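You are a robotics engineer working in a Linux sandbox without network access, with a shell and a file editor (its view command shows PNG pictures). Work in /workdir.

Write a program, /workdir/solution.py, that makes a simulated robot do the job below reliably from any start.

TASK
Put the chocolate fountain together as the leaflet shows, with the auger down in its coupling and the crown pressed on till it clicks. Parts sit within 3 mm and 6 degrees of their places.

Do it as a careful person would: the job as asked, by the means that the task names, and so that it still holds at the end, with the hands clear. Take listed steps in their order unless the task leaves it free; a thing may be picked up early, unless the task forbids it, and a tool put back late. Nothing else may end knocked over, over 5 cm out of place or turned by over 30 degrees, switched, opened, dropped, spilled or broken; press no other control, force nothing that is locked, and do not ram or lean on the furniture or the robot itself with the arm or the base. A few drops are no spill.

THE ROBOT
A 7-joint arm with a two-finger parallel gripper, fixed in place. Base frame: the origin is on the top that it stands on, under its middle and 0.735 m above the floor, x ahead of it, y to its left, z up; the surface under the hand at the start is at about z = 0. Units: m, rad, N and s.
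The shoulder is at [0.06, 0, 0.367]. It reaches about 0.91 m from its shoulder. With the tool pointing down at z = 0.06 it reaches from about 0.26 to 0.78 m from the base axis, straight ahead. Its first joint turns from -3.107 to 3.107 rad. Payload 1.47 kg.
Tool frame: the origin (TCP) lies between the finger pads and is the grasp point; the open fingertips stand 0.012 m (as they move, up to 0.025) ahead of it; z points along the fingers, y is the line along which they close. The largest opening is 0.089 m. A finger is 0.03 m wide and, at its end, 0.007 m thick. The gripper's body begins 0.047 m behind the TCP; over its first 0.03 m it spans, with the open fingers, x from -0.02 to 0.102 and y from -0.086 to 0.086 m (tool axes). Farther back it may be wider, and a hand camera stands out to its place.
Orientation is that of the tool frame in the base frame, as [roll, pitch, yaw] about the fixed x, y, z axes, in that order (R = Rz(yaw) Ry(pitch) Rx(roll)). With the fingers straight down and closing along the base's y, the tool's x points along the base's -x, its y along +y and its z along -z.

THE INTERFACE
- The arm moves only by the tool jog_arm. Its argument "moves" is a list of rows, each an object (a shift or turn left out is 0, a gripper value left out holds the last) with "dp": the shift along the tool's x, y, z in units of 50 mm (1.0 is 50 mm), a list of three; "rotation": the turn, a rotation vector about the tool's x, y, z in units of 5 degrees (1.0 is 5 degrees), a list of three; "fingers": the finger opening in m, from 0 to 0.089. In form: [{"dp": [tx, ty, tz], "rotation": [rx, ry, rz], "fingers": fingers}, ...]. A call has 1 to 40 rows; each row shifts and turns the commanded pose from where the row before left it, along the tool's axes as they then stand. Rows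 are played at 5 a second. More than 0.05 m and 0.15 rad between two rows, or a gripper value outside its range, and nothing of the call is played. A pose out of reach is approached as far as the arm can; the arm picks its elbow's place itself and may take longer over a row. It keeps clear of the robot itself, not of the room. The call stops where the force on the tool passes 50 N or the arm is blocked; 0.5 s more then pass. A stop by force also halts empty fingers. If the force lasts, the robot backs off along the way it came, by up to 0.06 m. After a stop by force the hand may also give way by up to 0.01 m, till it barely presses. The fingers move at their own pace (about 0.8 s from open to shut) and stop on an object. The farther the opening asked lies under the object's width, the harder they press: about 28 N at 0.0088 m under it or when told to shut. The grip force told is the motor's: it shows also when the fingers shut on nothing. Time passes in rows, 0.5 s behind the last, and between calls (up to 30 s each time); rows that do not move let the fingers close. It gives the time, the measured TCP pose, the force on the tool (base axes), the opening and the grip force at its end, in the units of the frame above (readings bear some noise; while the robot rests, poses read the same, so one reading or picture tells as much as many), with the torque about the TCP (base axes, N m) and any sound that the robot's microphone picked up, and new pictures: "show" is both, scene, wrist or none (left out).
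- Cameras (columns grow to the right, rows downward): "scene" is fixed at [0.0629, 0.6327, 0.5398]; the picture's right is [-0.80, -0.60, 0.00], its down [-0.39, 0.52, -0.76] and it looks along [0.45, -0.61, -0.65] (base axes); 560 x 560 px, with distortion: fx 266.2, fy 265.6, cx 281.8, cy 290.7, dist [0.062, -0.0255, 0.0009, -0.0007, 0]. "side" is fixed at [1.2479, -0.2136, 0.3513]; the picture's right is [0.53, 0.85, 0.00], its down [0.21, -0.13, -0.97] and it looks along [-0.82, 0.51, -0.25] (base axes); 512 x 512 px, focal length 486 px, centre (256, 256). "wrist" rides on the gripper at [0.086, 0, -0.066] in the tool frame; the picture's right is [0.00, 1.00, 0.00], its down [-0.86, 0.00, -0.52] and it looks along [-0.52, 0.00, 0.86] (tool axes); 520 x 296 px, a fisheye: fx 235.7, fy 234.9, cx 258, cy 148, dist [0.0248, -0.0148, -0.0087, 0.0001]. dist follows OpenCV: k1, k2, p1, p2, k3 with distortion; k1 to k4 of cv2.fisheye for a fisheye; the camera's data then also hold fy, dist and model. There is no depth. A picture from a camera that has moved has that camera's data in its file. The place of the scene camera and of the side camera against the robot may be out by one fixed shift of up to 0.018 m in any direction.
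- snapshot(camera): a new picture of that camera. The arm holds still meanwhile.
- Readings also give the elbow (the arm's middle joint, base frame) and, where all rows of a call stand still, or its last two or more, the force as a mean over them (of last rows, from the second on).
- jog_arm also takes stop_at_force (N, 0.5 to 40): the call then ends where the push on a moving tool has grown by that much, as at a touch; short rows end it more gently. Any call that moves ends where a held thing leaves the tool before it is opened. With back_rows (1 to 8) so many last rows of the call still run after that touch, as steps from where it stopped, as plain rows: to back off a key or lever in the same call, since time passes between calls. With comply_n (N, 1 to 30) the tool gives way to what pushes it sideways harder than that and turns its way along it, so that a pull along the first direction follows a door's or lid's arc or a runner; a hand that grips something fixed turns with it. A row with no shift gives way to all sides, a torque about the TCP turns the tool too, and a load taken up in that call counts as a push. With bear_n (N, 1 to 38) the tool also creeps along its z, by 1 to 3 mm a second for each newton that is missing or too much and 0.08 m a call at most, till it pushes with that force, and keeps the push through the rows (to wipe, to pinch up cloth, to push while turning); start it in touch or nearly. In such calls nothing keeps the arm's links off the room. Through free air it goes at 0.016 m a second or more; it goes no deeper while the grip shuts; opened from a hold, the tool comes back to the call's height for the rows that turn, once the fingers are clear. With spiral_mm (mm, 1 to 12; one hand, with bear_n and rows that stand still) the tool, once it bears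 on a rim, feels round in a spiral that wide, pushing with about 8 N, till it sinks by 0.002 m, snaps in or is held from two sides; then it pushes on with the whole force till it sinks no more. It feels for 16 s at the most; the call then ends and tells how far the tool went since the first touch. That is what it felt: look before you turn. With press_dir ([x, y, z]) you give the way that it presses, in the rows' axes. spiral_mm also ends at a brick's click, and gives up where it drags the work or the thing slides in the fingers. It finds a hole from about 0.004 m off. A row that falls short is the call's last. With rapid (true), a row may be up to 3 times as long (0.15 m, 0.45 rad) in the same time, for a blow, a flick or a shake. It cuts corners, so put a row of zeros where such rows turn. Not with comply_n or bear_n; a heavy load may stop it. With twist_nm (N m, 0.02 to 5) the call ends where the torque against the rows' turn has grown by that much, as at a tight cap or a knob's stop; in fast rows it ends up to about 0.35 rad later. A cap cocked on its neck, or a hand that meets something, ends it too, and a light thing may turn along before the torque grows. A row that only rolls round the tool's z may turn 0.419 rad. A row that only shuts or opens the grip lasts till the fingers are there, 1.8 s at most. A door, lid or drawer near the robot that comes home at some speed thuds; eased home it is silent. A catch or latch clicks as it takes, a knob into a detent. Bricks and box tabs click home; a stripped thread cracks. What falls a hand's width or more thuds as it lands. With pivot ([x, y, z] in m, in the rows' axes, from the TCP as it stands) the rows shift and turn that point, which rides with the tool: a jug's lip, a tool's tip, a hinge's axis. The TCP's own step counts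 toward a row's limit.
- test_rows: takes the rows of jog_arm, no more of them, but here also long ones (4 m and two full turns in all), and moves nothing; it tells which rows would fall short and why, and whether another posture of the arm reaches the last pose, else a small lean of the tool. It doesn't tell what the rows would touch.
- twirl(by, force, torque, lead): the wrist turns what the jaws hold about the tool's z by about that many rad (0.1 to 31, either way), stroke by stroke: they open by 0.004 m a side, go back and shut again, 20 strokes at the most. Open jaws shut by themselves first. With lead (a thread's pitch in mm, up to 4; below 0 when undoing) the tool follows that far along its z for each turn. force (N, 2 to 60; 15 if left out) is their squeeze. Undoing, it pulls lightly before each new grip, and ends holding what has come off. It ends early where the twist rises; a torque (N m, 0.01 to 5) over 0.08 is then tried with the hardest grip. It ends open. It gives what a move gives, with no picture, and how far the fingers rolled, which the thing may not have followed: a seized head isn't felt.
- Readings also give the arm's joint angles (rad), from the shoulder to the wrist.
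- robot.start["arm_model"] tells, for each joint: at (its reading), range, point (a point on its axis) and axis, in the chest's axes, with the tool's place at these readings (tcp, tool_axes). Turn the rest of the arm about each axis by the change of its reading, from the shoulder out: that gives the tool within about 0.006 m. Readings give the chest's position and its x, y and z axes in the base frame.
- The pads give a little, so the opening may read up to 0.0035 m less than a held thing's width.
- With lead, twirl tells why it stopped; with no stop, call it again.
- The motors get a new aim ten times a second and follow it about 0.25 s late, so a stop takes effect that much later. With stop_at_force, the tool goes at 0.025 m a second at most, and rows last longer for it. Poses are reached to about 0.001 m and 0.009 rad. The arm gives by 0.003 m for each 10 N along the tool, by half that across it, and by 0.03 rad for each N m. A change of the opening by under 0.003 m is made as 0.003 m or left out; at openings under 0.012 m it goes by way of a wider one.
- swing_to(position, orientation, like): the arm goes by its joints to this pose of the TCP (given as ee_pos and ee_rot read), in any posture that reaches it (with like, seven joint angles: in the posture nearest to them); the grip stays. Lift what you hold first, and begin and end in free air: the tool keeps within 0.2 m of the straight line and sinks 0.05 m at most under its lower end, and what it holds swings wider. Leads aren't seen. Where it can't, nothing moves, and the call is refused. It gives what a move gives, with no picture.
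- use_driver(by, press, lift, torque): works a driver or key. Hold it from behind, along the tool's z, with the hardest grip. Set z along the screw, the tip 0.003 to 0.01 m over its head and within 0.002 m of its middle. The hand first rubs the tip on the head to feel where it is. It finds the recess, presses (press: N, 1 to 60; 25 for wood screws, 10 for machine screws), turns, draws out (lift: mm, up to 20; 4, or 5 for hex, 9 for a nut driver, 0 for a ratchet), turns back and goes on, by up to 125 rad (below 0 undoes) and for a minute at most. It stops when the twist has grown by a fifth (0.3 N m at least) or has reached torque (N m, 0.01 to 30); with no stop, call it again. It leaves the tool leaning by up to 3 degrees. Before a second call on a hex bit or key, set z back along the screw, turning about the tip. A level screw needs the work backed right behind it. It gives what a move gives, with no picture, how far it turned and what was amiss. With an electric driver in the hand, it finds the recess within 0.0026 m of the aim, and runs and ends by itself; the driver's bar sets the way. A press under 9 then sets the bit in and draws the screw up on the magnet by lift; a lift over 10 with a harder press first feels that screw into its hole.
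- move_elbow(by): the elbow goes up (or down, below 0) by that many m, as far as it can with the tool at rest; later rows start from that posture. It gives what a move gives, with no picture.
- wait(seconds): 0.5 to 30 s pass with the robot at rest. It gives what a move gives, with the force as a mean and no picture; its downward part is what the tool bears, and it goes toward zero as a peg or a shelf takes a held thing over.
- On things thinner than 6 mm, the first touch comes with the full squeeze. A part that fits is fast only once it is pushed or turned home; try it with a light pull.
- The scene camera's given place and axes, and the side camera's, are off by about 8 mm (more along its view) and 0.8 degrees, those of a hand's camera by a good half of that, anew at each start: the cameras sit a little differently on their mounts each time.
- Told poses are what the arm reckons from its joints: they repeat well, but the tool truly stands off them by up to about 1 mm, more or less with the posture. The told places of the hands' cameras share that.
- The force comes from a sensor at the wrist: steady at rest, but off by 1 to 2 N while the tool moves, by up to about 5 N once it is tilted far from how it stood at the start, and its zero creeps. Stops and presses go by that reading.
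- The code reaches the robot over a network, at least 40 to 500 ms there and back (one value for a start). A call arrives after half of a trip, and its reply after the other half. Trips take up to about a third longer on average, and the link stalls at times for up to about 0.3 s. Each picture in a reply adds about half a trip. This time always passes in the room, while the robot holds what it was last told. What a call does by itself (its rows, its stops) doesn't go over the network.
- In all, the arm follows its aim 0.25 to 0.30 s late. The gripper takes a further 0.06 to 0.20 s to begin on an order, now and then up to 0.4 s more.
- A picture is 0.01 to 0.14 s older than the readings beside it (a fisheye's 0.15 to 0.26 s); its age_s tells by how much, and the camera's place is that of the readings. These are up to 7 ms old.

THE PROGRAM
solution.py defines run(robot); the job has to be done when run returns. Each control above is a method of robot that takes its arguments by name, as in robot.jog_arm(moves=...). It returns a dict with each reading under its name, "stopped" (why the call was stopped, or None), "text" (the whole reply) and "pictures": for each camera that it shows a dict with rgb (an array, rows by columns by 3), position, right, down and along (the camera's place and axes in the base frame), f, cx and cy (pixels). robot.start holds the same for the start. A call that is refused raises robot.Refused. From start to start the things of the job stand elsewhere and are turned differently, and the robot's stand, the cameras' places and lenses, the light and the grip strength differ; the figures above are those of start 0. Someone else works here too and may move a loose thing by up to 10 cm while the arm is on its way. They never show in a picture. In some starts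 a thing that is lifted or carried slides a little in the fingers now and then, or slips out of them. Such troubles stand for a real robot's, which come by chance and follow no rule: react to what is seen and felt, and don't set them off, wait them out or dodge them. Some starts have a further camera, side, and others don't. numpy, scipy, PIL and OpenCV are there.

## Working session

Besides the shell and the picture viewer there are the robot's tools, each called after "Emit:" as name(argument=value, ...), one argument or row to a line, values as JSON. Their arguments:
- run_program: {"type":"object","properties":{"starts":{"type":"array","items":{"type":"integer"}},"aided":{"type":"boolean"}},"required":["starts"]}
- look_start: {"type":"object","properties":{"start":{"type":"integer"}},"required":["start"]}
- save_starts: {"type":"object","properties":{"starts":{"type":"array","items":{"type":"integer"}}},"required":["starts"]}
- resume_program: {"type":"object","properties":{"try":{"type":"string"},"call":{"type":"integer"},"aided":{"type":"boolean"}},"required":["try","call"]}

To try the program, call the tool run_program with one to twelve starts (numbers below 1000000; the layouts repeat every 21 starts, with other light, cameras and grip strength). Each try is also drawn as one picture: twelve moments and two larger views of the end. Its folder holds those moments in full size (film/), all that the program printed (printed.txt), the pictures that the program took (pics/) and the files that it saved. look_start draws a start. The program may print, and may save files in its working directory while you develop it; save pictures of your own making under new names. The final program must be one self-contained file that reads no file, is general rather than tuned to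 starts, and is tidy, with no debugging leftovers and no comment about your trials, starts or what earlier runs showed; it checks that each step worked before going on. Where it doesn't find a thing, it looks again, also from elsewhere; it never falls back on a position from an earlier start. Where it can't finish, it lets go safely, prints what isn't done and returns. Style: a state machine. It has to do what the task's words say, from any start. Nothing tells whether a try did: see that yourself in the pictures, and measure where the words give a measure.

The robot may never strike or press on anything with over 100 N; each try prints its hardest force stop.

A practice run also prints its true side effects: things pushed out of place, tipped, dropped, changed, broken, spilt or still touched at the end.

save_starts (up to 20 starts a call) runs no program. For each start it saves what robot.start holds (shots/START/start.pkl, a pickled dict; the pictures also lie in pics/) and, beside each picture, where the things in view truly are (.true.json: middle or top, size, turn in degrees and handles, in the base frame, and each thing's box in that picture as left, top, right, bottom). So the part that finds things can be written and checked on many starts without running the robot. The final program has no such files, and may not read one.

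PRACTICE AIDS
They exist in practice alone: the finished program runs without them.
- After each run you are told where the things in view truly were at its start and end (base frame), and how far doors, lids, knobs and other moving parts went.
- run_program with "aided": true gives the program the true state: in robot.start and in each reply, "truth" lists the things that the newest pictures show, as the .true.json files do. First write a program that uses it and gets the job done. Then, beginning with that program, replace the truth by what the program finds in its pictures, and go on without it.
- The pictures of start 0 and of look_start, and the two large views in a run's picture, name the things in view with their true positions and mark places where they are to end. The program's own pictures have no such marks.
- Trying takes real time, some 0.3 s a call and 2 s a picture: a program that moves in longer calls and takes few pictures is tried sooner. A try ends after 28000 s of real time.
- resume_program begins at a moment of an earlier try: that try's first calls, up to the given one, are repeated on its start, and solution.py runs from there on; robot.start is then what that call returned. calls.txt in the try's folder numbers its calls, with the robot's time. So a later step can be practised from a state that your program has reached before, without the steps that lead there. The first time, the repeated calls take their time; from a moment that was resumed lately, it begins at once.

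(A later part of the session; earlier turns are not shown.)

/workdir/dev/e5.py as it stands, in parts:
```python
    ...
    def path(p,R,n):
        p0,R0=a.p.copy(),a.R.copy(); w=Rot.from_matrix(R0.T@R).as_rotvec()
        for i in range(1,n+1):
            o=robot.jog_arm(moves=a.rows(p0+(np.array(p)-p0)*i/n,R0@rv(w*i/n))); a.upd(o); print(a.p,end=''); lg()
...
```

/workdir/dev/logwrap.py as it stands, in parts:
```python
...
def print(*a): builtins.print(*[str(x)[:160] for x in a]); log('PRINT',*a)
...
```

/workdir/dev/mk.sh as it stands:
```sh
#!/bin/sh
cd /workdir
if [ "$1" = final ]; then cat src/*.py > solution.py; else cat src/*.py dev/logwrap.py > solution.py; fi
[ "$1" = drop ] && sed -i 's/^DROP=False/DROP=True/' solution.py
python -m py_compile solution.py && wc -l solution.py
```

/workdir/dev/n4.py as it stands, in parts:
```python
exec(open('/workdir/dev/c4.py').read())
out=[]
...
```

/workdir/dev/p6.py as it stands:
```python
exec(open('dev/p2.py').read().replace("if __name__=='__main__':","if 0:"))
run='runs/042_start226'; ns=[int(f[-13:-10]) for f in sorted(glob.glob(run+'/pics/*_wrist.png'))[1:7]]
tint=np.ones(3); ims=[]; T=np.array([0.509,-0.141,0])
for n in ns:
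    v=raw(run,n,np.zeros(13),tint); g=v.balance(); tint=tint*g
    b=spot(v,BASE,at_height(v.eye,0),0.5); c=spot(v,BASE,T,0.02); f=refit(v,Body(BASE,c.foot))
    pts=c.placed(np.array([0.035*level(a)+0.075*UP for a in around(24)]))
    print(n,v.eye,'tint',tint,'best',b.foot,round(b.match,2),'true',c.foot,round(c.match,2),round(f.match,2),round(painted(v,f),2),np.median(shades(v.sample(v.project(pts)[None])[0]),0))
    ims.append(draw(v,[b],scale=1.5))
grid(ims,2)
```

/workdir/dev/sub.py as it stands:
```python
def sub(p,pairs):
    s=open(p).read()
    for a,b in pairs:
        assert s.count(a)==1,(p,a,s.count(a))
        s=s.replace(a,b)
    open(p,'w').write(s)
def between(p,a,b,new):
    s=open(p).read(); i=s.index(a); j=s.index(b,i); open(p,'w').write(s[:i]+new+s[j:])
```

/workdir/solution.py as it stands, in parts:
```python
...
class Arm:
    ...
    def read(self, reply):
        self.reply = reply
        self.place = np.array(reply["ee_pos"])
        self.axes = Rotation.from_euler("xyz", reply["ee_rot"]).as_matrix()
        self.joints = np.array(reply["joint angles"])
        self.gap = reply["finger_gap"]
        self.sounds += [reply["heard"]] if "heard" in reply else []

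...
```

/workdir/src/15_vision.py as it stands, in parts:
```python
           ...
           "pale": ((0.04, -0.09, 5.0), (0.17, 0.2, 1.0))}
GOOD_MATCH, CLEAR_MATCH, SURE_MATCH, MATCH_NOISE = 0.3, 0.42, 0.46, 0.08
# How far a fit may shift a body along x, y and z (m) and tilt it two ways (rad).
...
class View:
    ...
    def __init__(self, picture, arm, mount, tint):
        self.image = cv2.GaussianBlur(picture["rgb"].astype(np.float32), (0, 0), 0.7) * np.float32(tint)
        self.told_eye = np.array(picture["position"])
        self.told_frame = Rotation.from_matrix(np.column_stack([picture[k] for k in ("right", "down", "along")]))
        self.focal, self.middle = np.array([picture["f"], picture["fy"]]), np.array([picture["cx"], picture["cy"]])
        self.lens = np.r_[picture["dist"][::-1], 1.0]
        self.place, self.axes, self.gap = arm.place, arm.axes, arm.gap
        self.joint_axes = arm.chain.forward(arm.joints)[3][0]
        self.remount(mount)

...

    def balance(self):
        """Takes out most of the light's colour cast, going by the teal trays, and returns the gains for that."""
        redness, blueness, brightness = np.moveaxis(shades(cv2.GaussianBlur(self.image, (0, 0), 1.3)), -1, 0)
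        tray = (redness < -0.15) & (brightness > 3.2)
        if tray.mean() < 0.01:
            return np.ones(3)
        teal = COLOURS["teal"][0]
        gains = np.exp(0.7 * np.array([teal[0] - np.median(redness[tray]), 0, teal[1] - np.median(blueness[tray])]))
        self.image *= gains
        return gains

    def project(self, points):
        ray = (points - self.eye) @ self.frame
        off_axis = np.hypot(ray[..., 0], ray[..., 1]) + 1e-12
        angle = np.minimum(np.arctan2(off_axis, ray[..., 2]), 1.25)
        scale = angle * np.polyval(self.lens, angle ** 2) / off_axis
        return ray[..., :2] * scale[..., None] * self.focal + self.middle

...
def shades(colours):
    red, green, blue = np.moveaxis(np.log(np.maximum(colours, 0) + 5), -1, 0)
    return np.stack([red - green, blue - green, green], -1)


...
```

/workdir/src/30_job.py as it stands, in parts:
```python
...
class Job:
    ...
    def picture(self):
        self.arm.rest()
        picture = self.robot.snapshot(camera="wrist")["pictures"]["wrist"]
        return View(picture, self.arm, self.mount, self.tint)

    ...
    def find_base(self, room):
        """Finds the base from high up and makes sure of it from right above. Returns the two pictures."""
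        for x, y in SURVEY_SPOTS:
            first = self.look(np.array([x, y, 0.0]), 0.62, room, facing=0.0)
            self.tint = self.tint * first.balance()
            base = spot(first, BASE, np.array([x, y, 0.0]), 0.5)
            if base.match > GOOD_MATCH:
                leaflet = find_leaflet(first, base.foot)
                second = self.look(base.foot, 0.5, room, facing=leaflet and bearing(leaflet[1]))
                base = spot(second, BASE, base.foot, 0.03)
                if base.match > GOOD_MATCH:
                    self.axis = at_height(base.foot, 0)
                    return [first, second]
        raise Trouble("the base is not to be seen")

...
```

```bash
cd /workdir && python - <<'E'
import sys; sys.path.insert(0,'/workdir/dev')
from sub import sub
s=open('src/15_vision.py').read()
a=s.index('    def balance(self)'); b=s.index('    def project(self')
s=s[:a]+'''    def balance(self):
        """Takes out much of the light's colour cast, going by the trays, the least red things. Returns the new tint."""
        plain = self.image / self.tint
        redness, blueness, brightness = np.moveaxis(shades(cv2.GaussianBlur(plain, (0, 0), 1.3)), -1, 0)
        lit = brightness >= min(3.2, np.median(brightness))
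        tray = lit & (redness < min(-0.15, np.percentile(redness[lit], 1.5) + 0.2))
        if tray.mean() > 0.01 and np.median(redness[tray]) < -0.3:
            red, blue = TRAY_IN_WHITE_LIGHT - [np.median(redness[tray]), np.median(blueness[tray])]
            self.tint = np.float32(np.exp([0.4 * red, 0, 0.7 * blue]))
            self.image = plain * self.tint
        return self.tint

'''+s[b:]
open('src/15_vision.py','w').write(s)
sub('src/15_vision.py',[
('''        self.image = cv2.GaussianBlur(picture["rgb"].astype(np.float32), (0, 0), 0.7) * np.float32(tint)
''','''        self.tint = np.float32(tint)
        self.image = cv2.GaussianBlur(picture["rgb"].astype(np.float32), (0, 0), 0.7) * self.tint
'''),
('''GOOD_MATCH, CLEAR_MATCH, SURE''','''TRAY_IN_WHITE_LIGHT = np.array([-0.58, -0.13])
GOOD_MATCH, CLEAR_MATCH, SURE''')])
sub('src/30_job.py',[('self.tint = self.tint * first.balance()','self.tint = first.balance()')])
E
sed -i 's/g=v.balance(); tint=tint\*g/tint=v.balance()/' dev/p6.py; OMP_NUM_THREADS=1 python dev/p6.py; dev/mk.sh final; awk 'length>120' solution.py
```

```text
5 [ 0.31 -0.04  0.62] tint [1.09 1.   0.91] best [ 0.51 -0.13 -0.  ] 0.55 true [ 0.51 -0.13 -0.  ] 0.54 0.57 1.0 [ 0.52 -0.31  3.76]
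11 [ 0.28 -0.33  0.62] tint [1.09 1.   0.92] best [ 0.5  -0.14 -0.  ] 0.58 true [ 0.5  -0.14 -0.  ] 0.57 0.58 1.0 [ 0.6  -0.37  3.6 ]
16 [0.38 0.22 0.62] tint [1.07 1.   0.92] best [ 0.49 -0.08 -0.  ] 0.22 true [ 0.51 -0.13 -0.  ] 0.0 0.64 0.0 [ 0.36 -0.23  4.06]
20 [ 0.48 -0.15  0.62] tint [1.08 1.   0.92] best [ 0.51 -0.13 -0.  ] 0.4 true [ 0.51 -0.13 -0.  ] 0.42 0.43 1.0 [ 0.56 -0.33  3.73]
30 [ 0.31 -0.04  0.62] tint [1.09 1.   0.91] best [ 0.51 -0.13 -0.  ] 0.57 true [ 0.51 -0.13 -0.  ] 0.56 0.57 1.0 [ 0.52 -0.32  3.76]
36 [ 0.28 -0.33  0.62] tint [1.1  1.   0.92] best [ 0.51 -0.13 -0.  ] 0.48 true [ 0.51 -0.13 -0.  ] 0.46 0.53 1.0 [ 0.6  -0.38  3.61]
1820 solution.py
```

Emit:
save_starts(
  starts=[300,301,302,303,304,305,306,307,308,309,310,311,312,313,314,315,316,317,318,319],
)

```text
shots/300: start.pkl, pics/000_scene.true.json, pics/000_wrist.true.json, pics/000_side.true.json
shots/301: start.pkl, pics/000_scene.true.json, pics/000_wrist.true.json, pics/000_side.true.json
shots/302: start.pkl, pics/000_scene.true.json, pics/000_wrist.true.json, pics/000_side.true.json
shots/303: start.pkl, pics/000_scene.true.json, pics/000_wrist.true.json, pics/000_side.true.json
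shots/304: start.pkl, pics/000_scene.true.json, pics/000_wrist.true.json, pics/000_side.true.json
shots/305: start.pkl, pics/000_scene.true.json, pics/000_wrist.true.json, pics/000_side.true.json
shots/306: start.pkl, pics/000_scene.true.json, pics/000_wrist.true.json, pics/000_side.true.json
shots/307: start.pkl, pics/000_scene.true.json, pics/000_wrist.true.json, pics/000_side.true.json
shots/308: start.pkl, pics/000_scene.true.json, pics/000_wrist.true.json, pics/000_side.true.json
shots/309: start.pkl, pics/000_scene.true.json, pics/000_wrist.true.json, pics/000_side.true.json
shots/310: start.pkl, pics/000_scene.true.json, pics/000_wrist.true.json, pics/000_side.true.json
shots/311: start.pkl, pics/000_scene.true.json, pics/000_wrist.true.json, pics/000_side.true.json
shots/312: start.pkl, pics/000_scene.true.json, pics/000_wrist.true.json, pics/000_side.true.json
shots/313: start.pkl, pics/000_scene.true.json, pics/000_wrist.true.json, pics/000_side.true.json
shots/314: start.pkl, pics/000_scene.true.json, pics/000_wrist.true.json, pics/000_side.true.json
shots/315: start.pkl, pics/000_scene.true.json, pics/000_wrist.true.json, pics/000_side.true.json
shots/316: start.pkl, pics/000_scene.true.json, pics/000_wrist.true.json, pics/000_side.true.json
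shots/317: start.pkl, pics/000_scene.true.json, pics/000_wrist.true.json, pics/000_side.true.json
shots/318: start.pkl, pics/000_scene.true.json, pics/000_wrist.true.json, pics/000_side.true.json
shots/319: start.pkl, pics/000_scene.true.json, pics/000_wrist.true.json, pics/000_side.true.json
```

Emit:
save_starts(
  starts=[320,321,322,323,324,325,326,327,328,329,330,331,332,333,334,335,336,337,338,339],
)

```text
shots/320: start.pkl, pics/000_scene.true.json, pics/000_wrist.true.json, pics/000_side.true.json
shots/321: start.pkl, pics/000_scene.true.json, pics/000_wrist.true.json, pics/000_side.true.json
shots/322: start.pkl, pics/000_scene.true.json, pics/000_wrist.true.json, pics/000_side.true.json
shots/323: start.pkl, pics/000_scene.true.json, pics/000_wrist.true.json, pics/000_side.true.json
shots/324: start.pkl, pics/000_scene.true.json, pics/000_wrist.true.json, pics/000_side.true.json
shots/325: start.pkl, pics/000_scene.true.json, pics/000_wrist.true.json, pics/000_side.true.json
shots/326: start.pkl, pics/000_scene.true.json, pics/000_wrist.true.json, pics/000_side.true.json
shots/327: start.pkl, pics/000_scene.true.json, pics/000_wrist.true.json, pics/000_side.true.json
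shots/328: start.pkl, pics/000_scene.true.json, pics/000_wrist.true.json, pics/000_side.true.json
shots/329: start.pkl, pics/000_scene.true.json, pics/000_wrist.true.json, pics/000_side.true.json
shots/330: start.pkl, pics/000_scene.true.json, pics/000_wrist.true.json, pics/000_side.true.json
shots/331: start.pkl, pics/000_scene.true.json, pics/000_wrist.true.json, pics/000_side.true.json
shots/332: start.pkl, pics/000_scene.true.json, pics/000_wrist.true.json, pics/000_side.true.json
shots/333: start.pkl, pics/000_scene.true.json, pics/000_wrist.true.json, pics/000_side.true.json
shots/334: start.pkl, pics/000_scene.true.json, pics/000_wrist.true.json, pics/000_side.true.json
shots/335: start.pkl, pics/000_scene.true.json, pics/000_wrist.true.json, pics/000_side.true.json
shots/336: start.pkl, pics/000_scene.true.json, pics/000_wrist.true.json, pics/000_side.true.json
shots/337: start.pkl, pics/000_scene.true.json, pics/000_wrist.true.json, pics/000_side.true.json
shots/338: start.pkl, pics/000_scene.true.json, pics/000_wrist.true.json, pics/000_side.true.json
shots/339: start.pkl, pics/000_scene.true.json, pics/000_wrist.true.json, pics/000_side.true.json
```

Emit:
save_starts(
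  starts=[340,341,342,343,344,345,346,347,348,349,350,351,352,353,354,355,356,357,358,359],
)

```text
shots/340: start.pkl, pics/000_scene.true.json, pics/000_wrist.true.json, pics/000_side.true.json
shots/341: start.pkl, pics/000_scene.true.json, pics/000_wrist.true.json, pics/000_side.true.json
shots/342: start.pkl, pics/000_scene.true.json, pics/000_wrist.true.json, pics/000_side.true.json
shots/343: start.pkl, pics/000_scene.true.json, pics/000_wrist.true.json, pics/000_side.true.json
shots/344: start.pkl, pics/000_scene.true.json, pics/000_wrist.true.json, pics/000_side.true.json
shots/345: start.pkl, pics/000_scene.true.json, pics/000_wrist.true.json, pics/000_side.true.json
shots/346: start.pkl, pics/000_scene.true.json, pics/000_wrist.true.json, pics/000_side.true.json
shots/347: start.pkl, pics/000_scene.true.json, pics/000_wrist.true.json, pics/000_side.true.json
shots/348: start.pkl, pics/000_scene.true.json, pics/000_wrist.true.json, pics/000_side.true.json
shots/349: start.pkl, pics/000_scene.true.json, pics/000_wrist.true.json, pics/000_side.true.json
shots/350: start.pkl, pics/000_scene.true.json, pics/000_wrist.true.json, pics/000_side.true.json
shots/351: start.pkl, pics/000_scene.true.json, pics/000_wrist.true.json, pics/000_side.true.json
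shots/352: start.pkl, pics/000_scene.true.json, pics/000_wrist.true.json, pics/000_side.true.json
shots/353: start.pkl, pics/000_scene.true.json, pics/000_wrist.true.json, pics/000_side.true.json
shots/354: start.pkl, pics/000_scene.true.json, pics/000_wrist.true.json, pics/000_side.true.json
shots/355: start.pkl, pics/000_scene.true.json, pics/000_wrist.true.json, pics/000_side.true.json
shots/356: start.pkl, pics/000_scene.true.json, pics/000_wrist.true.json, pics/000_side.true.json
shots/357: start.pkl, pics/000_scene.true.json, pics/000_wrist.true.json, pics/000_side.true.json
shots/358: start.pkl, pics/000_scene.true.json, pics/000_wrist.true.json, pics/000_side.true.json
shots/359: start.pkl, pics/000_scene.true.json, pics/000_wrist.true.json, pics/000_side.true.json
```

Emit:
save_starts(
  starts=[360,361,362,363,364,365,366,367,368,369,370,371,372,373,374,375,376,377,378,379],
)

```text
shots/360: start.pkl, pics/000_scene.true.json, pics/000_wrist.true.json, pics/000_side.true.json
shots/361: start.pkl, pics/000_scene.true.json, pics/000_wrist.true.json, pics/000_side.true.json
shots/362: start.pkl, pics/000_scene.true.json, pics/000_wrist.true.json, pics/000_side.true.json
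shots/363: start.pkl, pics/000_scene.true.json, pics/000_wrist.true.json, pics/000_side.true.json
shots/364: start.pkl, pics/000_scene.true.json, pics/000_wrist.true.json, pics/000_side.true.json
shots/365: start.pkl, pics/000_scene.true.json, pics/000_wrist.true.json, pics/000_side.true.json
shots/366: start.pkl, pics/000_scene.true.json, pics/000_wrist.true.json, pics/000_side.true.json
shots/367: start.pkl, pics/000_scene.true.json, pics/000_wrist.true.json, pics/000_side.true.json
shots/368: start.pkl, pics/000_scene.true.json, pics/000_wrist.true.json, pics/000_side.true.json
shots/369: start.pkl, pics/000_scene.true.json, pics/000_wrist.true.json, pics/000_side.true.json
shots/370: start.pkl, pics/000_scene.true.json, pics/000_wrist.true.json, pics/000_side.true.json
shots/371: start.pkl, pics/000_scene.true.json, pics/000_wrist.true.json, pics/000_side.true.json
shots/372: start.pkl, pics/000_scene.true.json, pics/000_wrist.true.json, pics/000_side.true.json
shots/373: start.pkl, pics/000_scene.true.json, pics/000_wrist.true.json, pics/000_side.true.json
shots/374: start.pkl, pics/000_scene.true.json, pics/000_wrist.true.json, pics/000_side.true.json
shots/375: start.pkl, pics/000_scene.true.json, pics/000_wrist.true.json, pics/000_side.true.json
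shots/376: start.pkl, pics/000_scene.true.json, pics/000_wrist.true.json, pics/000_side.true.json
shots/377: start.pkl, pics/000_scene.true.json, pics/000_wrist.true.json, pics/000_side.true.json
shots/378: start.pkl, pics/000_scene.true.json, pics/000_wrist.true.json, pics/000_side.true.json
shots/379: start.pkl, pics/000_scene.true.json, pics/000_wrist.true.json, pics/000_side.true.json
```

Emit:
save_starts(
  starts=[380,381,382,383,384,385,386,387,388,389,390,391,392,393,394,395,396,397,398,399],
)

```text
shots/380: start.pkl, pics/000_scene.true.json, pics/000_wrist.true.json, pics/000_side.true.json
shots/381: start.pkl, pics/000_scene.true.json, pics/000_wrist.true.json, pics/000_side.true.json
shots/382: start.pkl, pics/000_scene.true.json, pics/000_wrist.true.json, pics/000_side.true.json
shots/383: start.pkl, pics/000_scene.true.json, pics/000_wrist.true.json, pics/000_side.true.json
shots/384: start.pkl, pics/000_scene.true.json, pics/000_wrist.true.json, pics/000_side.true.json
shots/385: start.pkl, pics/000_scene.true.json, pics/000_wrist.true.json, pics/000_side.true.json
shots/386: start.pkl, pics/000_scene.true.json, pics/000_wrist.true.json, pics/000_side.true.json
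shots/387: start.pkl, pics/000_scene.true.json, pics/000_wrist.true.json, pics/000_side.true.json
shots/388: start.pkl, pics/000_scene.true.json, pics/000_wrist.true.json, pics/000_side.true.json
shots/389: start.pkl, pics/000_scene.true.json, pics/000_wrist.true.json, pics/000_side.true.json
shots/390: start.pkl, pics/000_scene.true.json, pics/000_wrist.true.json, pics/000_side.true.json
shots/391: start.pkl, pics/000_scene.true.json, pics/000_wrist.true.json, pics/000_side.true.json
shots/392: start.pkl, pics/000_scene.true.json, pics/000_wrist.true.json, pics/000_side.true.json
shots/393: start.pkl, pics/000_scene.true.json, pics/000_wrist.true.json, pics/000_side.true.json
shots/394: start.pkl, pics/000_scene.true.json, pics/000_wrist.true.json, pics/000_side.true.json
shots/395: start.pkl, pics/000_scene.true.json, pics/000_wrist.true.json, pics/000_side.true.json
shots/396: start.pkl, pics/000_scene.true.json, pics/000_wrist.true.json, pics/000_side.true.json
shots/397: start.pkl, pics/000_scene.true.json, pics/000_wrist.true.json, pics/000_side.true.json
shots/398: start.pkl, pics/000_scene.true.json, pics/000_wrist.true.json, pics/000_side.true.json
shots/399: start.pkl, pics/000_scene.true.json, pics/000_wrist.true.json, pics/000_side.true.json
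```

```bash
cd /workdir && cat > dev/p9.py <<'E'
exec(open('dev/lib.py').read())
F={int(f.split('/')[1]):f for f in glob.glob('shots/*/pics/000_wrist.png')}
F.update({int(f.split('/')[1].split('start')[1]):f for f in glob.glob('runs/*/pics/000_wrist.png')})
S=sorted(F); R=[]
for s in S:
    im=cv2.imread(F[s])[:,:,::-1].astype(np.float32); c=im[5:190,70:450]; sh=shades(cv2.GaussianBlur(c,(0,0),1.3)); g=c.mean(2)
    hp=g-cv2.GaussianBlur(g,(0,0),1); mp=cv2.GaussianBlur(g,(0,0),1)-cv2.GaussianBlur(g,(0,0),3)
    R.append([*sh.reshape(-1,3).mean(0),np.log(np.median(np.abs(hp))/g.mean()),np.log(np.percentile(np.abs(hp),99.5)/np.percentile(np.abs(mp),99.5))])
R=np.array(R); S=np.array(S)
for l in range(21): R[S%21==l]-=np.median(R[S%21==l],0)
print(len(S),'sd',R.std(0),'226',R[S==226])
for i,n in enumerate(('red','blue','bright','noise','sharp')):
    o=np.argsort(R[:,i]); print(n,[(int(S[k]),round(float(R[k,i]),2)) for k in o[:6]],[(int(S[k]),round(float(R[k,i]),2)) for k in o[::-1][:6]])
E
python dev/p9.py
```

```text
233 sd [0.06 0.06 0.21 0.28 0.25] 226 [[-0.19  0.14 -0.   -0.    0.19]]
red [(226, -0.19), (209, -0.18), (143, -0.18), (370, -0.16), (306, -0.13), (353, -0.13)] [(322, 0.13), (392, 0.13), (104, 0.13), (372, 0.12), (202, 0.12), (381, 0.12)]
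blue [(112, -0.16), (322, -0.13), (27, -0.11), (126, -0.11), (202, -0.1), (341, -0.1)] [(87, 0.15), (226, 0.14), (361, 0.13), (306, 0.13), (143, 0.12), (302, 0.12)]
bright [(380, -0.74), (314, -0.69), (346, -0.63), (92, -0.61), (353, -0.6), (317, -0.59)] [(305, 0.56), (4, 0.43), (82, 0.42), (372, 0.41), (336, 0.38), (364, 0.37)]
noise [(35, -0.69), (200, -0.65), (83, -0.58), (38, -0.58), (306, -0.53), (332, -0.5)] [(317, 0.96), (92, 0.9), (314, 0.72), (134, 0.64), (368, 0.61), (3, 0.59)]
sharp [(223, -0.65), (201, -0.64), (391, -0.53), (84, -0.53), (393, -0.51), (113, -0.5)] [(137, 0.69), (305, 0.66), (356, 0.65), (217, 0.57), (101, 0.54), (118, 0.53)]
```

```bash
cd /workdir && dev/mk.sh final && mkdir -p bak/src_043 && cp src/*.py bak/src_043/ && md5sum solution.py
```

```text
1820 solution.py
7d81f9a3e58739d232e51d0e69f18560  solution.py
```

Emit:
run_program(
  starts=[226,370,306,353,322,112,380,314,317,305,372,391],
)

```text
start 226: the program ran to its end; ended at 462 s after 320 calls; force stops 0; side effects: none; picture: runs/048_start226/film.png
truly, at the start (base frame, m): chocolate fountain base middle [0.509, -0.141, 0.05], turned -45.0 degrees; fountain basin middle [0.293, 0.132, 0.023], turned -44.0 degrees; drive coupling middle [0.31, -0.055, 0.017], turned 136.0 degrees; auger middle [0.384, 0.008, 0.071], turned -44.0 degrees; fountain tower middle [0.44, 0.065, 0.084], turned -44.0 degrees; lump sieve middle [0.675, -0.366, 0.017], turned -45.0 degrees; large tier middle [0.701, -0.225, 0.019], turned -45.0 degrees; medium tier middle [0.815, -0.324, 0.019], turned -45.0 degrees; small tier middle [0.595, -0.296, 0.019], turned -45.0 degrees; fountain crown middle [0.738, -0.426, 0.019], turned -48.0 degrees; chocolate fountain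 leaflet middle [0.656, 0.093, 0.133], turned -44.0 degrees; basin tray middle [0.316, 0.081, 0.008], turned -44.0 degrees; kitchen tap lever middle [0.85, 0.246, 0.247], turned to -0.0 degrees (shut 0.0, open 40.0)
truly, at the end (base frame, m): chocolate fountain base middle [0.509, -0.141, 0.05], turned -45.0 degrees; fountain basin middle [0.509, -0.142, 0.094], turned -118.0 degrees; drive coupling middle [0.509, -0.141, 0.1], turned 45.0 degrees; auger middle [0.509, -0.141, 0.168], turned -45.0 degrees; fountain tower middle [0.509, -0.142, 0.159], turned -73.0 degrees; lump sieve middle [0.51, -0.142, 0.092], turned 17.0 degrees; large tier middle [0.509, -0.142, 0.127], turned -45.0 degrees; medium tier middle [0.509, -0.142, 0.163], turned -15.0 degrees; small tier middle [0.509, -0.142, 0.2], turned 0.0 degrees; fountain crown middle [0.509, -0.142, 0.244], turned -13.0 degrees; chocolate fountain leaflet middle [0.656, 0.093, 0.133], turned -44.0 degrees; tier tray middle [0.719, -0.313, 0.006], turned -45.0 degrees; basin tray middle [0.316, 0.081, 0.008], turned -44.0 degrees
truly, parts that move: kitchen tap lever turns from 0 (shut) to 40 (open) degrees: -0 at the start, -0 to -0 on the way, -0 at the end; kitchen tap spout turns from 0 (shut) to 60 (open) degrees: 0 at the start, 0 to 0 on the way, 0 at the end
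The fountain is together and its crown has clicked.

start 370: the program ran to its end; ended at 535 s after 382 calls; force stops 0; side effects: none; picture: runs/048_start370/film.png
truly, at the start (base frame, m): chocolate fountain base middle [0.49, -0.21, 0.05], turned -180.0 degrees; fountain basin middle [0.812, -0.257, 0.023], turned 180.0 degrees; drive coupling middle [0.718, -0.149, 0.017], turned 66.0 degrees; auger middle [0.66, -0.232, 0.071], turned 180.0 degrees; fountain tower middle [0.66, -0.312, 0.084], turned 180.0 degrees; lump sieve middle [0.214, -0.169, 0.017], turned 180.0 degrees; large tier middle [0.295, -0.287, 0.019], turned 180.0 degrees; medium tier middle [0.145, -0.297, 0.019], turned -180.0 degrees; small tier middle [0.32, -0.162, 0.019], turned -180.0 degrees; fountain crown middle [0.112, -0.167, 0.019], turned -180.0 degrees; tier tray middle [0.22, -0.237, 0.006], turned -180.0 degrees; chocolate fountain leaflet middle [0.45, -0.489, 0.133], turned -176.0 degrees
truly, at the end (base frame, m): chocolate fountain base middle [0.49, -0.21, 0.05], turned -180.0 degrees; fountain basin middle [0.49, -0.21, 0.094], turned 70.0 degrees; drive coupling middle [0.49, -0.21, 0.1], turned 92.0 degrees; auger middle [0.49, -0.21, 0.168], turned -178.0 degrees; fountain tower middle [0.49, -0.211, 0.159], turned 176.0 degrees; lump sieve middle [0.49, -0.211, 0.092], turned -20.0 degrees; large tier middle [0.49, -0.211, 0.127], turned 176.0 degrees; medium tier middle [0.49, -0.211, 0.164], turned 123.0 degrees; small tier middle [0.49, -0.211, 0.2], turned -146.0 degrees; fountain crown middle [0.49, -0.211, 0.244], turned 135.0 degrees; chocolate fountain leaflet middle [0.45, -0.489, 0.133], turned -176.0 degrees; tier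 tray middle [0.22, -0.237, 0.006], turned -180.0 degrees
truly, parts that move: kitchen tap spout turns from 0 (shut) to 60 (open) degrees: 0 at the start, 0 to 0 on the way, 0 at the end; kitchen tap lever turns from 0 (shut) to 40 (open) degrees: -0 at the start, -0 to -0 on the way, -0 at the end
carry, medium tier: a swing was stopped: the held thing left the tool; the commanded pose is now the measured one
The fountain is together and its crown has clicked.

start 306: the program ran to its end; ended at 632 s after 385 calls; force stops 0; side effects: none; picture: runs/048_start306/film.png
truly, at the start (base frame, m): chocolate fountain base middle [0.49, -0.21, 0.05], turned -180.0 degrees; fountain basin middle [0.812, -0.257, 0.023], turned 180.0 degrees; drive coupling middle [0.697, -0.22, 0.017], turned -138.0 degrees; auger middle [0.66, -0.232, 0.071], turned 180.0 degrees; fountain tower middle [0.66, -0.312, 0.084], turned 180.0 degrees; lump sieve middle [0.214, -0.169, 0.017], turned 180.0 degrees; large tier middle [0.295, -0.287, 0.019], turned 180.0 degrees; medium tier middle [0.145, -0.297, 0.019], turned -180.0 degrees; small tier middle [0.32, -0.162, 0.019], turned -180.0 degrees; fountain crown middle [0.112, -0.167, 0.019], turned -180.0 degrees; chocolate fountain leaflet middle [0.468, -0.485, 0.133], turned -178.0 degrees; tier tray middle [0.22, -0.237, 0.006], turned -180.0 degrees; plug middle [0.08, -0.696, 0.191], turned 0.0 degrees; kitchen tap lever middle [0.523, -0.725, 0.247], turned to -0.0 degrees (shut 0.0, open 40.0); kitchen tap spout middle [0.427, -0.746, 0.448], turned to 0.0 degrees (shut 0.0, open 60.0)
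truly, at the end (base frame, m): chocolate fountain base middle [0.49, -0.21, 0.05], turned 180.0 degrees; fountain basin middle [0.49, -0.21, 0.094], turned 73.0 degrees; drive coupling middle [0.49, -0.21, 0.1], turned -180.0 degrees; auger middle [0.49, -0.21, 0.168], turned -180.0 degrees; fountain tower middle [0.491, -0.21, 0.159], turned -179.0 degrees; lump sieve middle [0.491, -0.21, 0.092], turned -15.0 degrees; large tier middle [0.491, -0.21, 0.128], turned 176.0 degrees; medium tier middle [0.491, -0.21, 0.164], turned 166.0 degrees; small tier middle [0.491, -0.21, 0.199], turned -149.0 degrees; fountain crown middle [0.491, -0.21, 0.244], turned 133.0 degrees; chocolate fountain leaflet middle [0.468, -0.485, 0.133], turned -178.0 degrees; tier tray middle [0.22, -0.237, 0.006], turned 180.0 degrees
truly, parts that move: kitchen tap lever turns from 0 (shut) to 40 (open) degrees: -0 at the start, -0 to -0 on the way, -0 at the end; kitchen tap spout turns from 0 (shut) to 60 (open) degrees: 0 at the start, 0 to 0 on the way, 0 at the end
lift, medium tier: a move was stopped: stopped in row 3: the held thing left the tool; the commanded pose is now the measured one
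The fountain is together and its crown has clicked.

start 353: the program ran to its end; ended at 492 s after 326 calls; force stops 0; side effects: none; picture: runs/048_start353/film.png
truly, at the start (base frame, m): chocolate fountain base middle [0.46, 0.26, 0.05], turned 0.0 degrees; fountain basin middle [0.117, 0.307, 0.023], turned -1.0 degrees; drive coupling middle [0.268, 0.182, 0.017], turned 106.0 degrees; auger middle [0.269, 0.28, 0.071], turned -1.0 degrees; fountain tower middle [0.27, 0.36, 0.084], turned -1.0 degrees; lump sieve middle [0.738, 0.211, 0.017], turned 2.0 degrees; large tier middle [0.652, 0.326, 0.019], turned 2.0 degrees; medium tier middle [0.801, 0.342, 0.019], turned 2.0 degrees; small tier middle [0.632, 0.2, 0.019], turned 2.0 degrees; fountain crown middle [0.828, 0.23, 0.019], turned -97.0 degrees; basin tray middle [0.169, 0.286, 0.008], turned -1.0 degrees; chocolate fountain leaflet middle [0.418, 0.528, 0.133], turned 1.0 degrees
truly, at the end (base frame, m): chocolate fountain base middle [0.46, 0.26, 0.05], turned 0.0 degrees; fountain basin middle [0.46, 0.259, 0.094], turned -101.0 degrees; drive coupling middle [0.46, 0.26, 0.1], turned 92.0 degrees; auger middle [0.46, 0.26, 0.168], turned -87.0 degrees; fountain tower middle [0.46, 0.259, 0.159], turned -17.0 degrees; lump sieve middle [0.459, 0.26, 0.092], turned 73.0 degrees; large tier middle [0.46, 0.259, 0.127], turned 13.0 degrees; medium tier middle [0.46, 0.259, 0.164], turned 28.0 degrees; small tier middle [0.46, 0.259, 0.2], turned 51.0 degrees; fountain crown middle [0.46, 0.259, 0.244], turned 39.0 degrees; chocolate fountain leaflet middle [0.418, 0.528, 0.133], turned 1.0 degrees; tier tray middle [0.729, 0.279, 0.006], turned 2.0 degrees
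truly, parts that move: kitchen tap lever turns from 0 (shut) to 40 (open) degrees: -0 at the start, -0 to -0 on the way, -0 at the end
The fountain is together and its crown has clicked.

start 322: the program ran to its end; ended at 462 s after 326 calls; force stops 0; side effects: none; picture: runs/048_start322/film.png
truly, at the start (base frame, m): chocolate fountain base middle [0.51, 0.21, 0.05], turned 0.0 degrees; fountain basin middle [0.188, 0.257, 0.023], turned 0.0 degrees; drive coupling middle [0.289, 0.135, 0.017], turned 142.0 degrees; auger middle [0.34, 0.232, 0.071], turned 0.0 degrees; fountain tower middle [0.34, 0.312, 0.084], turned 0.0 degrees; lump sieve middle [0.779, 0.161, 0.017], turned 2.0 degrees; large tier middle [0.695, 0.277, 0.019], turned 2.0 degrees; medium tier middle [0.845, 0.291, 0.019], turned 2.0 degrees; small tier middle [0.674, 0.152, 0.019], turned 2.0 degrees; fountain crown middle [0.882, 0.162, 0.019], turned 2.0 degrees; basin tray middle [0.24, 0.237, 0.008], turned 0.0 degrees
truly, at the end (base frame, m): chocolate fountain base middle [0.51, 0.21, 0.05], turned 0.0 degrees; fountain basin middle [0.511, 0.21, 0.094], turned -80.0 degrees; drive coupling middle [0.51, 0.21, 0.1], turned 94.0 degrees; auger middle [0.51, 0.21, 0.168], turned -83.0 degrees; fountain tower middle [0.511, 0.209, 0.159], turned -30.0 degrees; lump sieve middle [0.511, 0.21, 0.092], turned 81.0 degrees; large tier middle [0.511, 0.209, 0.128], turned 6.0 degrees; medium tier middle [0.511, 0.209, 0.164], turned -44.0 degrees; small tier middle [0.511, 0.209, 0.2], turned 36.0 degrees; fountain crown middle [0.511, 0.209, 0.244], turned 123.0 degrees; chocolate fountain leaflet middle [0.496, 0.488, 0.133], turned 2.0 degrees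; tier tray middle [0.772, 0.229, 0.006], turned 2.0 degrees; basin tray middle [0.24, 0.237, 0.008], turned 0.0 degrees
truly, parts that move: kitchen tap lever turns from 0 (shut) to 40 (open) degrees: -0 at the start, -0 to -0 on the way, -0 at the end; kitchen tap spout turns from 0 (shut) to 60 (open) degrees: 0 at the start, 0 to 0 on the way, 0 at the end
The fountain is together and its crown has clicked.

start 112: the program ran to its end; ended at 442 s after 323 calls; force stops 0; side effects: none; picture: runs/048_start112/film.png
truly, at the start (base frame, m): chocolate fountain base middle [0.51, 0.21, 0.05], turned 0.0 degrees; fountain basin middle [0.188, 0.257, 0.023], turned 0.0 degrees; drive coupling middle [0.289, 0.135, 0.017], turned 142.0 degrees; auger middle [0.34, 0.232, 0.071], turned 0.0 degrees; fountain tower middle [0.34, 0.312, 0.084], turned 0.0 degrees; lump sieve middle [0.779, 0.161, 0.017], turned 2.0 degrees; large tier middle [0.695, 0.277, 0.019], turned 2.0 degrees; medium tier middle [0.845, 0.291, 0.019], turned 2.0 degrees; small tier middle [0.674, 0.152, 0.019], turned 2.0 degrees; fountain crown middle [0.882, 0.162, 0.019], turned 2.0 degrees; chocolate fountain leaflet middle [0.496, 0.488, 0.133], turned 2.0 degrees; basin tray middle [0.24, 0.237, 0.008], turned 0.0 degrees; tier tray middle [0.772, 0.229, 0.006], turned 2.0 degrees
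truly, at the end (base frame, m): chocolate fountain base middle [0.51, 0.21, 0.05], turned 0.0 degrees; fountain basin middle [0.51, 0.21, 0.094], turned -80.0 degrees; drive coupling middle [0.51, 0.21, 0.1], turned 92.0 degrees; auger middle [0.51, 0.21, 0.168], turned 2.0 degrees; fountain tower middle [0.51, 0.21, 0.159], turned -39.0 degrees; lump sieve middle [0.508, 0.21, 0.092], turned 81.0 degrees; large tier middle [0.51, 0.21, 0.128], turned 6.0 degrees; medium tier middle [0.51, 0.21, 0.163], turned -42.0 degrees; small tier middle [0.51, 0.21, 0.2], turned 36.0 degrees; fountain crown middle [0.51, 0.21, 0.244], turned 121.0 degrees; chocolate fountain leaflet middle [0.496, 0.488, 0.133], turned 2.0 degrees; tier tray middle [0.772, 0.229, 0.006], turned 1.0 degrees; basin tray middle [0.24, 0.237, 0.008], turned 0.0 degrees
truly, parts that move: kitchen tap lever turns from 0 (shut) to 40 (open) degrees: -0 at the start, -0 to -0 on the way, -0 at the end; kitchen tap spout turns from 0 (shut) to 60 (open) degrees: 0 at the start, 0 to 0 on the way, 0 at the end
The fountain is together and its crown has clicked.

start 380: the program ran to its end; ended at 493 s after 327 calls; force stops 0; side effects: none; picture: runs/048_start380/film.png
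truly, at the start (base frame, m): chocolate fountain base middle [0.41, 0.26, 0.05], turned 0.0 degrees; fountain basin middle [0.088, 0.307, 0.023], turned 0.0 degrees; drive coupling middle [0.239, 0.192, 0.017], turned -72.0 degrees; auger middle [0.24, 0.282, 0.071], turned 0.0 degrees; fountain tower middle [0.24, 0.362, 0.084], turned 0.0 degrees; lump sieve middle [0.677, 0.214, 0.017], turned 0.0 degrees; large tier middle [0.596, 0.332, 0.019], turned 0.0 degrees; medium tier middle [0.746, 0.342, 0.019], turned 0.0 degrees; small tier middle [0.571, 0.207, 0.019], turned 0.0 degrees; fountain crown middle [0.779, 0.212, 0.019], turned 0.0 degrees; basin tray middle [0.14, 0.287, 0.008], turned 0.0 degrees; chocolate fountain leaflet middle [0.438, 0.539, 0.133], turned -3.0 degrees
truly, at the end (base frame, m): chocolate fountain base middle [0.411, 0.259, 0.05], turned 0.0 degrees; fountain basin middle [0.411, 0.259, 0.094], turned -101.0 degrees; drive coupling middle [0.411, 0.259, 0.1], turned -87.0 degrees; auger middle [0.411, 0.259, 0.168], turned 3.0 degrees; fountain tower middle [0.411, 0.259, 0.159], turned -25.0 degrees; lump sieve middle [0.41, 0.259, 0.092], turned 60.0 degrees; large tier middle [0.411, 0.259, 0.128], turned 12.0 degrees; medium tier middle [0.411, 0.259, 0.163], turned 5.0 degrees; small tier middle [0.411, 0.259, 0.2], turned 58.0 degrees; fountain crown middle [0.411, 0.259, 0.244], turned 15.0 degrees; chocolate fountain leaflet middle [0.438, 0.539, 0.133], turned -3.0 degrees; tier tray middle [0.671, 0.282, 0.006], turned 0.0 degrees; basin tray middle [0.14, 0.287, 0.008], turned 0.0 degrees
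truly, parts that move: kitchen tap lever turns from 0 (shut) to 40 (open) degrees: -0 at the start, -0 to -0 on the way, -0 at the end
The fountain is together and its crown has clicked.

start 314: the program ran to its end; ended at 607 s after 339 calls; force stops 0; side effects: none; picture: runs/048_start314/film.png
truly, at the start (base frame, m): chocolate fountain base middle [0.46, 0.26, 0.05], turned 0.0 degrees; fountain basin middle [0.138, 0.307, 0.023], turned 0.0 degrees; drive coupling middle [0.252, 0.224, 0.017], turned 117.0 degrees; auger middle [0.29, 0.282, 0.071], turned 0.0 degrees; fountain tower middle [0.29, 0.362, 0.084], turned 0.0 degrees; lump sieve middle [0.736, 0.219, 0.017], turned 0.0 degrees; large tier middle [0.655, 0.337, 0.019], turned 0.0 degrees; medium tier middle [0.805, 0.347, 0.019], turned 0.0 degrees; small tier middle [0.63, 0.212, 0.019], turned 0.0 degrees; fountain crown middle [0.838, 0.217, 0.019], turned 0.0 degrees; basin tray middle [0.19, 0.287, 0.008], turned 0.0 degrees; chocolate fountain leaflet middle [0.411, 0.531, 0.133], turned -1.0 degrees
truly, at the end (base frame, m): chocolate fountain base middle [0.46, 0.26, 0.05], turned 0.0 degrees; fountain basin middle [0.46, 0.26, 0.094], turned -65.0 degrees; drive coupling middle [0.46, 0.26, 0.1], turned 90.0 degrees; auger middle [0.461, 0.26, 0.168], turned 0.0 degrees; fountain tower middle [0.461, 0.26, 0.159], turned -63.0 degrees; lump sieve middle [0.46, 0.26, 0.092], turned 72.0 degrees; large tier middle [0.461, 0.26, 0.128], turned 10.0 degrees; medium tier middle [0.461, 0.26, 0.163], turned 27.0 degrees; small tier middle [0.461, 0.26, 0.2], turned 52.0 degrees; fountain crown middle [0.461, 0.26, 0.244], turned 45.0 degrees; chocolate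 fountain leaflet middle [0.411, 0.531, 0.133], turned -1.0 degrees; tier tray middle [0.73, 0.287, 0.006], turned 0.0 degrees; basin tray middle [0.19, 0.287, 0.008], turned 0.0 degrees
truly, parts that move: kitchen tap lever turns from 0 (shut) to 40 (open) degrees: -0 at the start, -0 to -0 on the way, -0 at the end
The fountain is together and its crown has clicked.

start 317: the program ran to its end; ended at 571 s after 320 calls; force stops 0; side effects: none; picture: runs/048_start317/film.png
truly, at the start (base frame, m): chocolate fountain base middle [0.41, 0.26, 0.05], turned 0.0 degrees; fountain basin middle [0.088, 0.307, 0.023], turned 0.0 degrees; drive coupling middle [0.239, 0.192, 0.017], turned -72.0 degrees; auger middle [0.24, 0.282, 0.071], turned 0.0 degrees; fountain tower middle [0.24, 0.362, 0.084], turned 0.0 degrees; lump sieve middle [0.677, 0.214, 0.017], turned 0.0 degrees; large tier middle [0.596, 0.332, 0.019], turned 0.0 degrees; medium tier middle [0.746, 0.342, 0.019], turned 0.0 degrees; small tier middle [0.571, 0.207, 0.019], turned 0.0 degrees; fountain crown middle [0.779, 0.212, 0.019], turned 0.0 degrees; basin tray middle [0.14, 0.287, 0.008], turned 0.0 degrees; chocolate fountain leaflet middle [0.438, 0.539, 0.133], turned -3.0 degrees; kitchen tap lever middle [0.378, 0.775, 0.247], turned to -0.0 degrees (shut 0.0, open 40.0)
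truly, at the end (base frame, m): chocolate fountain base middle [0.41, 0.26, 0.05], turned 0.0 degrees; fountain basin middle [0.411, 0.26, 0.094], turned -101.0 degrees; drive coupling middle [0.41, 0.26, 0.1], turned -88.0 degrees; auger middle [0.411, 0.26, 0.168], turned 3.0 degrees; fountain tower middle [0.411, 0.26, 0.159], turned -26.0 degrees; lump sieve middle [0.41, 0.26, 0.092], turned 55.0 degrees; large tier middle [0.411, 0.26, 0.128], turned 14.0 degrees; medium tier middle [0.411, 0.26, 0.163], turned 4.0 degrees; small tier middle [0.411, 0.26, 0.2], turned 56.0 degrees; fountain crown middle [0.411, 0.26, 0.244], turned 19.0 degrees; chocolate fountain leaflet middle [0.438, 0.539, 0.133], turned -3.0 degrees; tier tray middle [0.671, 0.282, 0.006], turned 0.0 degrees; basin tray middle [0.14, 0.287, 0.008], turned 0.0 degrees
truly, parts that move: kitchen tap lever turns from 0 (shut) to 40 (open) degrees: -0 at the start, -0 to -0 on the way, -0 at the end
The fountain is together and its crown has clicked.

start 305: the program ran to its end; ended at 544 s after 370 calls; force stops 0; side effects: none; picture: runs/048_start305/film.png
truly, at the start (base frame, m): chocolate fountain base middle [0.509, -0.141, 0.05], turned -45.0 degrees; fountain basin middle [0.315, 0.119, 0.023], turned -45.0 degrees; drive coupling middle [0.275, -0.005, 0.017], turned 16.0 degrees; auger middle [0.404, -0.006, 0.071], turned -45.0 degrees; fountain tower middle [0.461, 0.051, 0.084], turned -45.0 degrees; lump sieve middle [0.675, -0.366, 0.017], turned -45.0 degrees; large tier middle [0.701, -0.225, 0.019], turned -45.0 degrees; medium tier middle [0.815, -0.324, 0.019], turned -45.0 degrees; small tier middle [0.595, -0.296, 0.019], turned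 -45.0 degrees; fountain crown middle [0.746, -0.439, 0.019], turned -45.0 degrees
truly, at the end (base frame, m): chocolate fountain base middle [0.509, -0.141, 0.05], turned -45.0 degrees; fountain basin middle [0.509, -0.141, 0.094], turned -120.0 degrees; drive coupling middle [0.509, -0.141, 0.1], turned -41.0 degrees; auger middle [0.509, -0.141, 0.168], turned -39.0 degrees; fountain tower middle [0.509, -0.14, 0.159], turned -90.0 degrees; lump sieve middle [0.508, -0.14, 0.092], turned 16.0 degrees; large tier middle [0.509, -0.14, 0.128], turned -46.0 degrees; medium tier middle [0.509, -0.14, 0.164], turned -15.0 degrees; small tier middle [0.509, -0.14, 0.199], turned 0.0 degrees; fountain crown middle [0.509, -0.14, 0.244], turned 0.0 degrees; chocolate fountain leaflet middle [0.708, 0.044, 0.133], turned -45.0 degrees; basin tray middle [0.337, 0.069, 0.008], turned -45.0 degrees; tier tray middle [0.719, -0.313, 0.006], turned -45.0 degrees
truly, parts that move: kitchen tap lever turns from 0 (shut) to 40 (open) degrees: -0 at the start, -0 to -0 on the way, -0 at the end
carry, large tier: a swing was stopped: the held thing left the tool; the commanded pose is now the measured one
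The fountain is together and its crown has clicked.

start 372: the program ran to its end; ended at 493 s after 332 calls; force stops 0; side effects: none; picture: runs/048_start372/film.png
truly, at the start (base frame, m): chocolate fountain base middle [0.49, -0.21, 0.05], turned -180.0 degrees; fountain basin middle [0.812, -0.257, 0.023], turned 180.0 degrees; drive coupling middle [0.688, -0.174, 0.017], turned -158.0 degrees; auger middle [0.66, -0.232, 0.071], turned 180.0 degrees; fountain tower middle [0.66, -0.312, 0.084], turned 180.0 degrees; lump sieve middle [0.214, -0.169, 0.017], turned 180.0 degrees; large tier middle [0.295, -0.287, 0.019], turned 180.0 degrees; medium tier middle [0.145, -0.297, 0.019], turned -180.0 degrees; small tier middle [0.32, -0.162, 0.019], turned -180.0 degrees; fountain crown middle [0.112, -0.167, 0.019], turned -180.0 degrees
truly, at the end (base frame, m): chocolate fountain base middle [0.489, -0.209, 0.05], turned -178.0 degrees; fountain basin middle [0.489, -0.209, 0.094], turned 74.0 degrees; drive coupling middle [0.489, -0.209, 0.1], turned -179.0 degrees; auger middle [0.489, -0.209, 0.168], turned -179.0 degrees; fountain tower middle [0.489, -0.209, 0.159], turned 176.0 degrees; lump sieve middle [0.488, -0.21, 0.092], turned -20.0 degrees; large tier middle [0.489, -0.209, 0.127], turned 176.0 degrees; medium tier middle [0.489, -0.209, 0.163], turned 176.0 degrees; small tier middle [0.489, -0.209, 0.199], turned -154.0 degrees; fountain crown middle [0.489, -0.209, 0.244], turned 137.0 degrees; chocolate fountain leaflet middle [0.518, -0.493, 0.133], turned -179.0 degrees; tier tray middle [0.22, -0.237, 0.006], turned -180.0 degrees
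truly, parts that move: kitchen tap lever turns from 0 (shut) to 40 (open) degrees: -0 at the start, -0 to -0 on the way, -0 at the end; kitchen tap spout turns from 0 (shut) to 60 (open) degrees: 0 at the start, 0 to 0 on the way, 0 at the end
The fountain is together and its crown has clicked.

start 391: the program ran to its end; ended at 464 s after 327 calls; force stops 0; side effects: none; picture: runs/048_start391/film.png
truly, at the start (base frame, m): chocolate fountain base middle [0.49, -0.21, 0.05], turned -180.0 degrees; fountain basin middle [0.812, -0.257, 0.023], turned 180.0 degrees; drive coupling middle [0.718, -0.149, 0.017], turned 66.0 degrees; auger middle [0.66, -0.232, 0.071], turned 180.0 degrees; fountain tower middle [0.66, -0.312, 0.084], turned 180.0 degrees; lump sieve middle [0.214, -0.169, 0.017], turned 180.0 degrees; large tier middle [0.295, -0.287, 0.019], turned 180.0 degrees; medium tier middle [0.145, -0.297, 0.019], turned -180.0 degrees; small tier middle [0.32, -0.162, 0.019], turned -180.0 degrees; fountain crown middle [0.112, -0.167, 0.019], turned -180.0 degrees; chocolate fountain leaflet middle [0.45, -0.489, 0.133], turned -176.0 degrees; tier tray middle [0.22, -0.237, 0.006], turned -180.0 degrees
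truly, at the end (base frame, m): chocolate fountain base middle [0.49, -0.21, 0.05], turned 180.0 degrees; fountain basin middle [0.49, -0.21, 0.094], turned 70.0 degrees; drive coupling middle [0.49, -0.21, 0.1], turned 90.0 degrees; auger middle [0.491, -0.21, 0.168], turned 180.0 degrees; fountain tower middle [0.491, -0.211, 0.159], turned 176.0 degrees; lump sieve middle [0.49, -0.211, 0.092], turned -20.0 degrees; large tier middle [0.49, -0.211, 0.127], turned 175.0 degrees; medium tier middle [0.491, -0.21, 0.164], turned 179.0 degrees; small tier middle [0.491, -0.211, 0.2], turned -151.0 degrees; fountain crown middle [0.491, -0.211, 0.244], turned 135.0 degrees; chocolate fountain leaflet middle [0.45, -0.489, 0.133], turned -176.0 degrees; tier tray middle [0.22, -0.237, 0.006], turned -180.0 degrees
truly, parts that move: kitchen tap lever turns from 0 (shut) to 40 (open) degrees: -0 at the start, -0 to -0 on the way, -0 at the end; kitchen tap spout turns from 0 (shut) to 60 (open) degrees: 0 at the start, 0 to 0 on the way, 0 at the end
The fountain is together and its crown has clicked.
```

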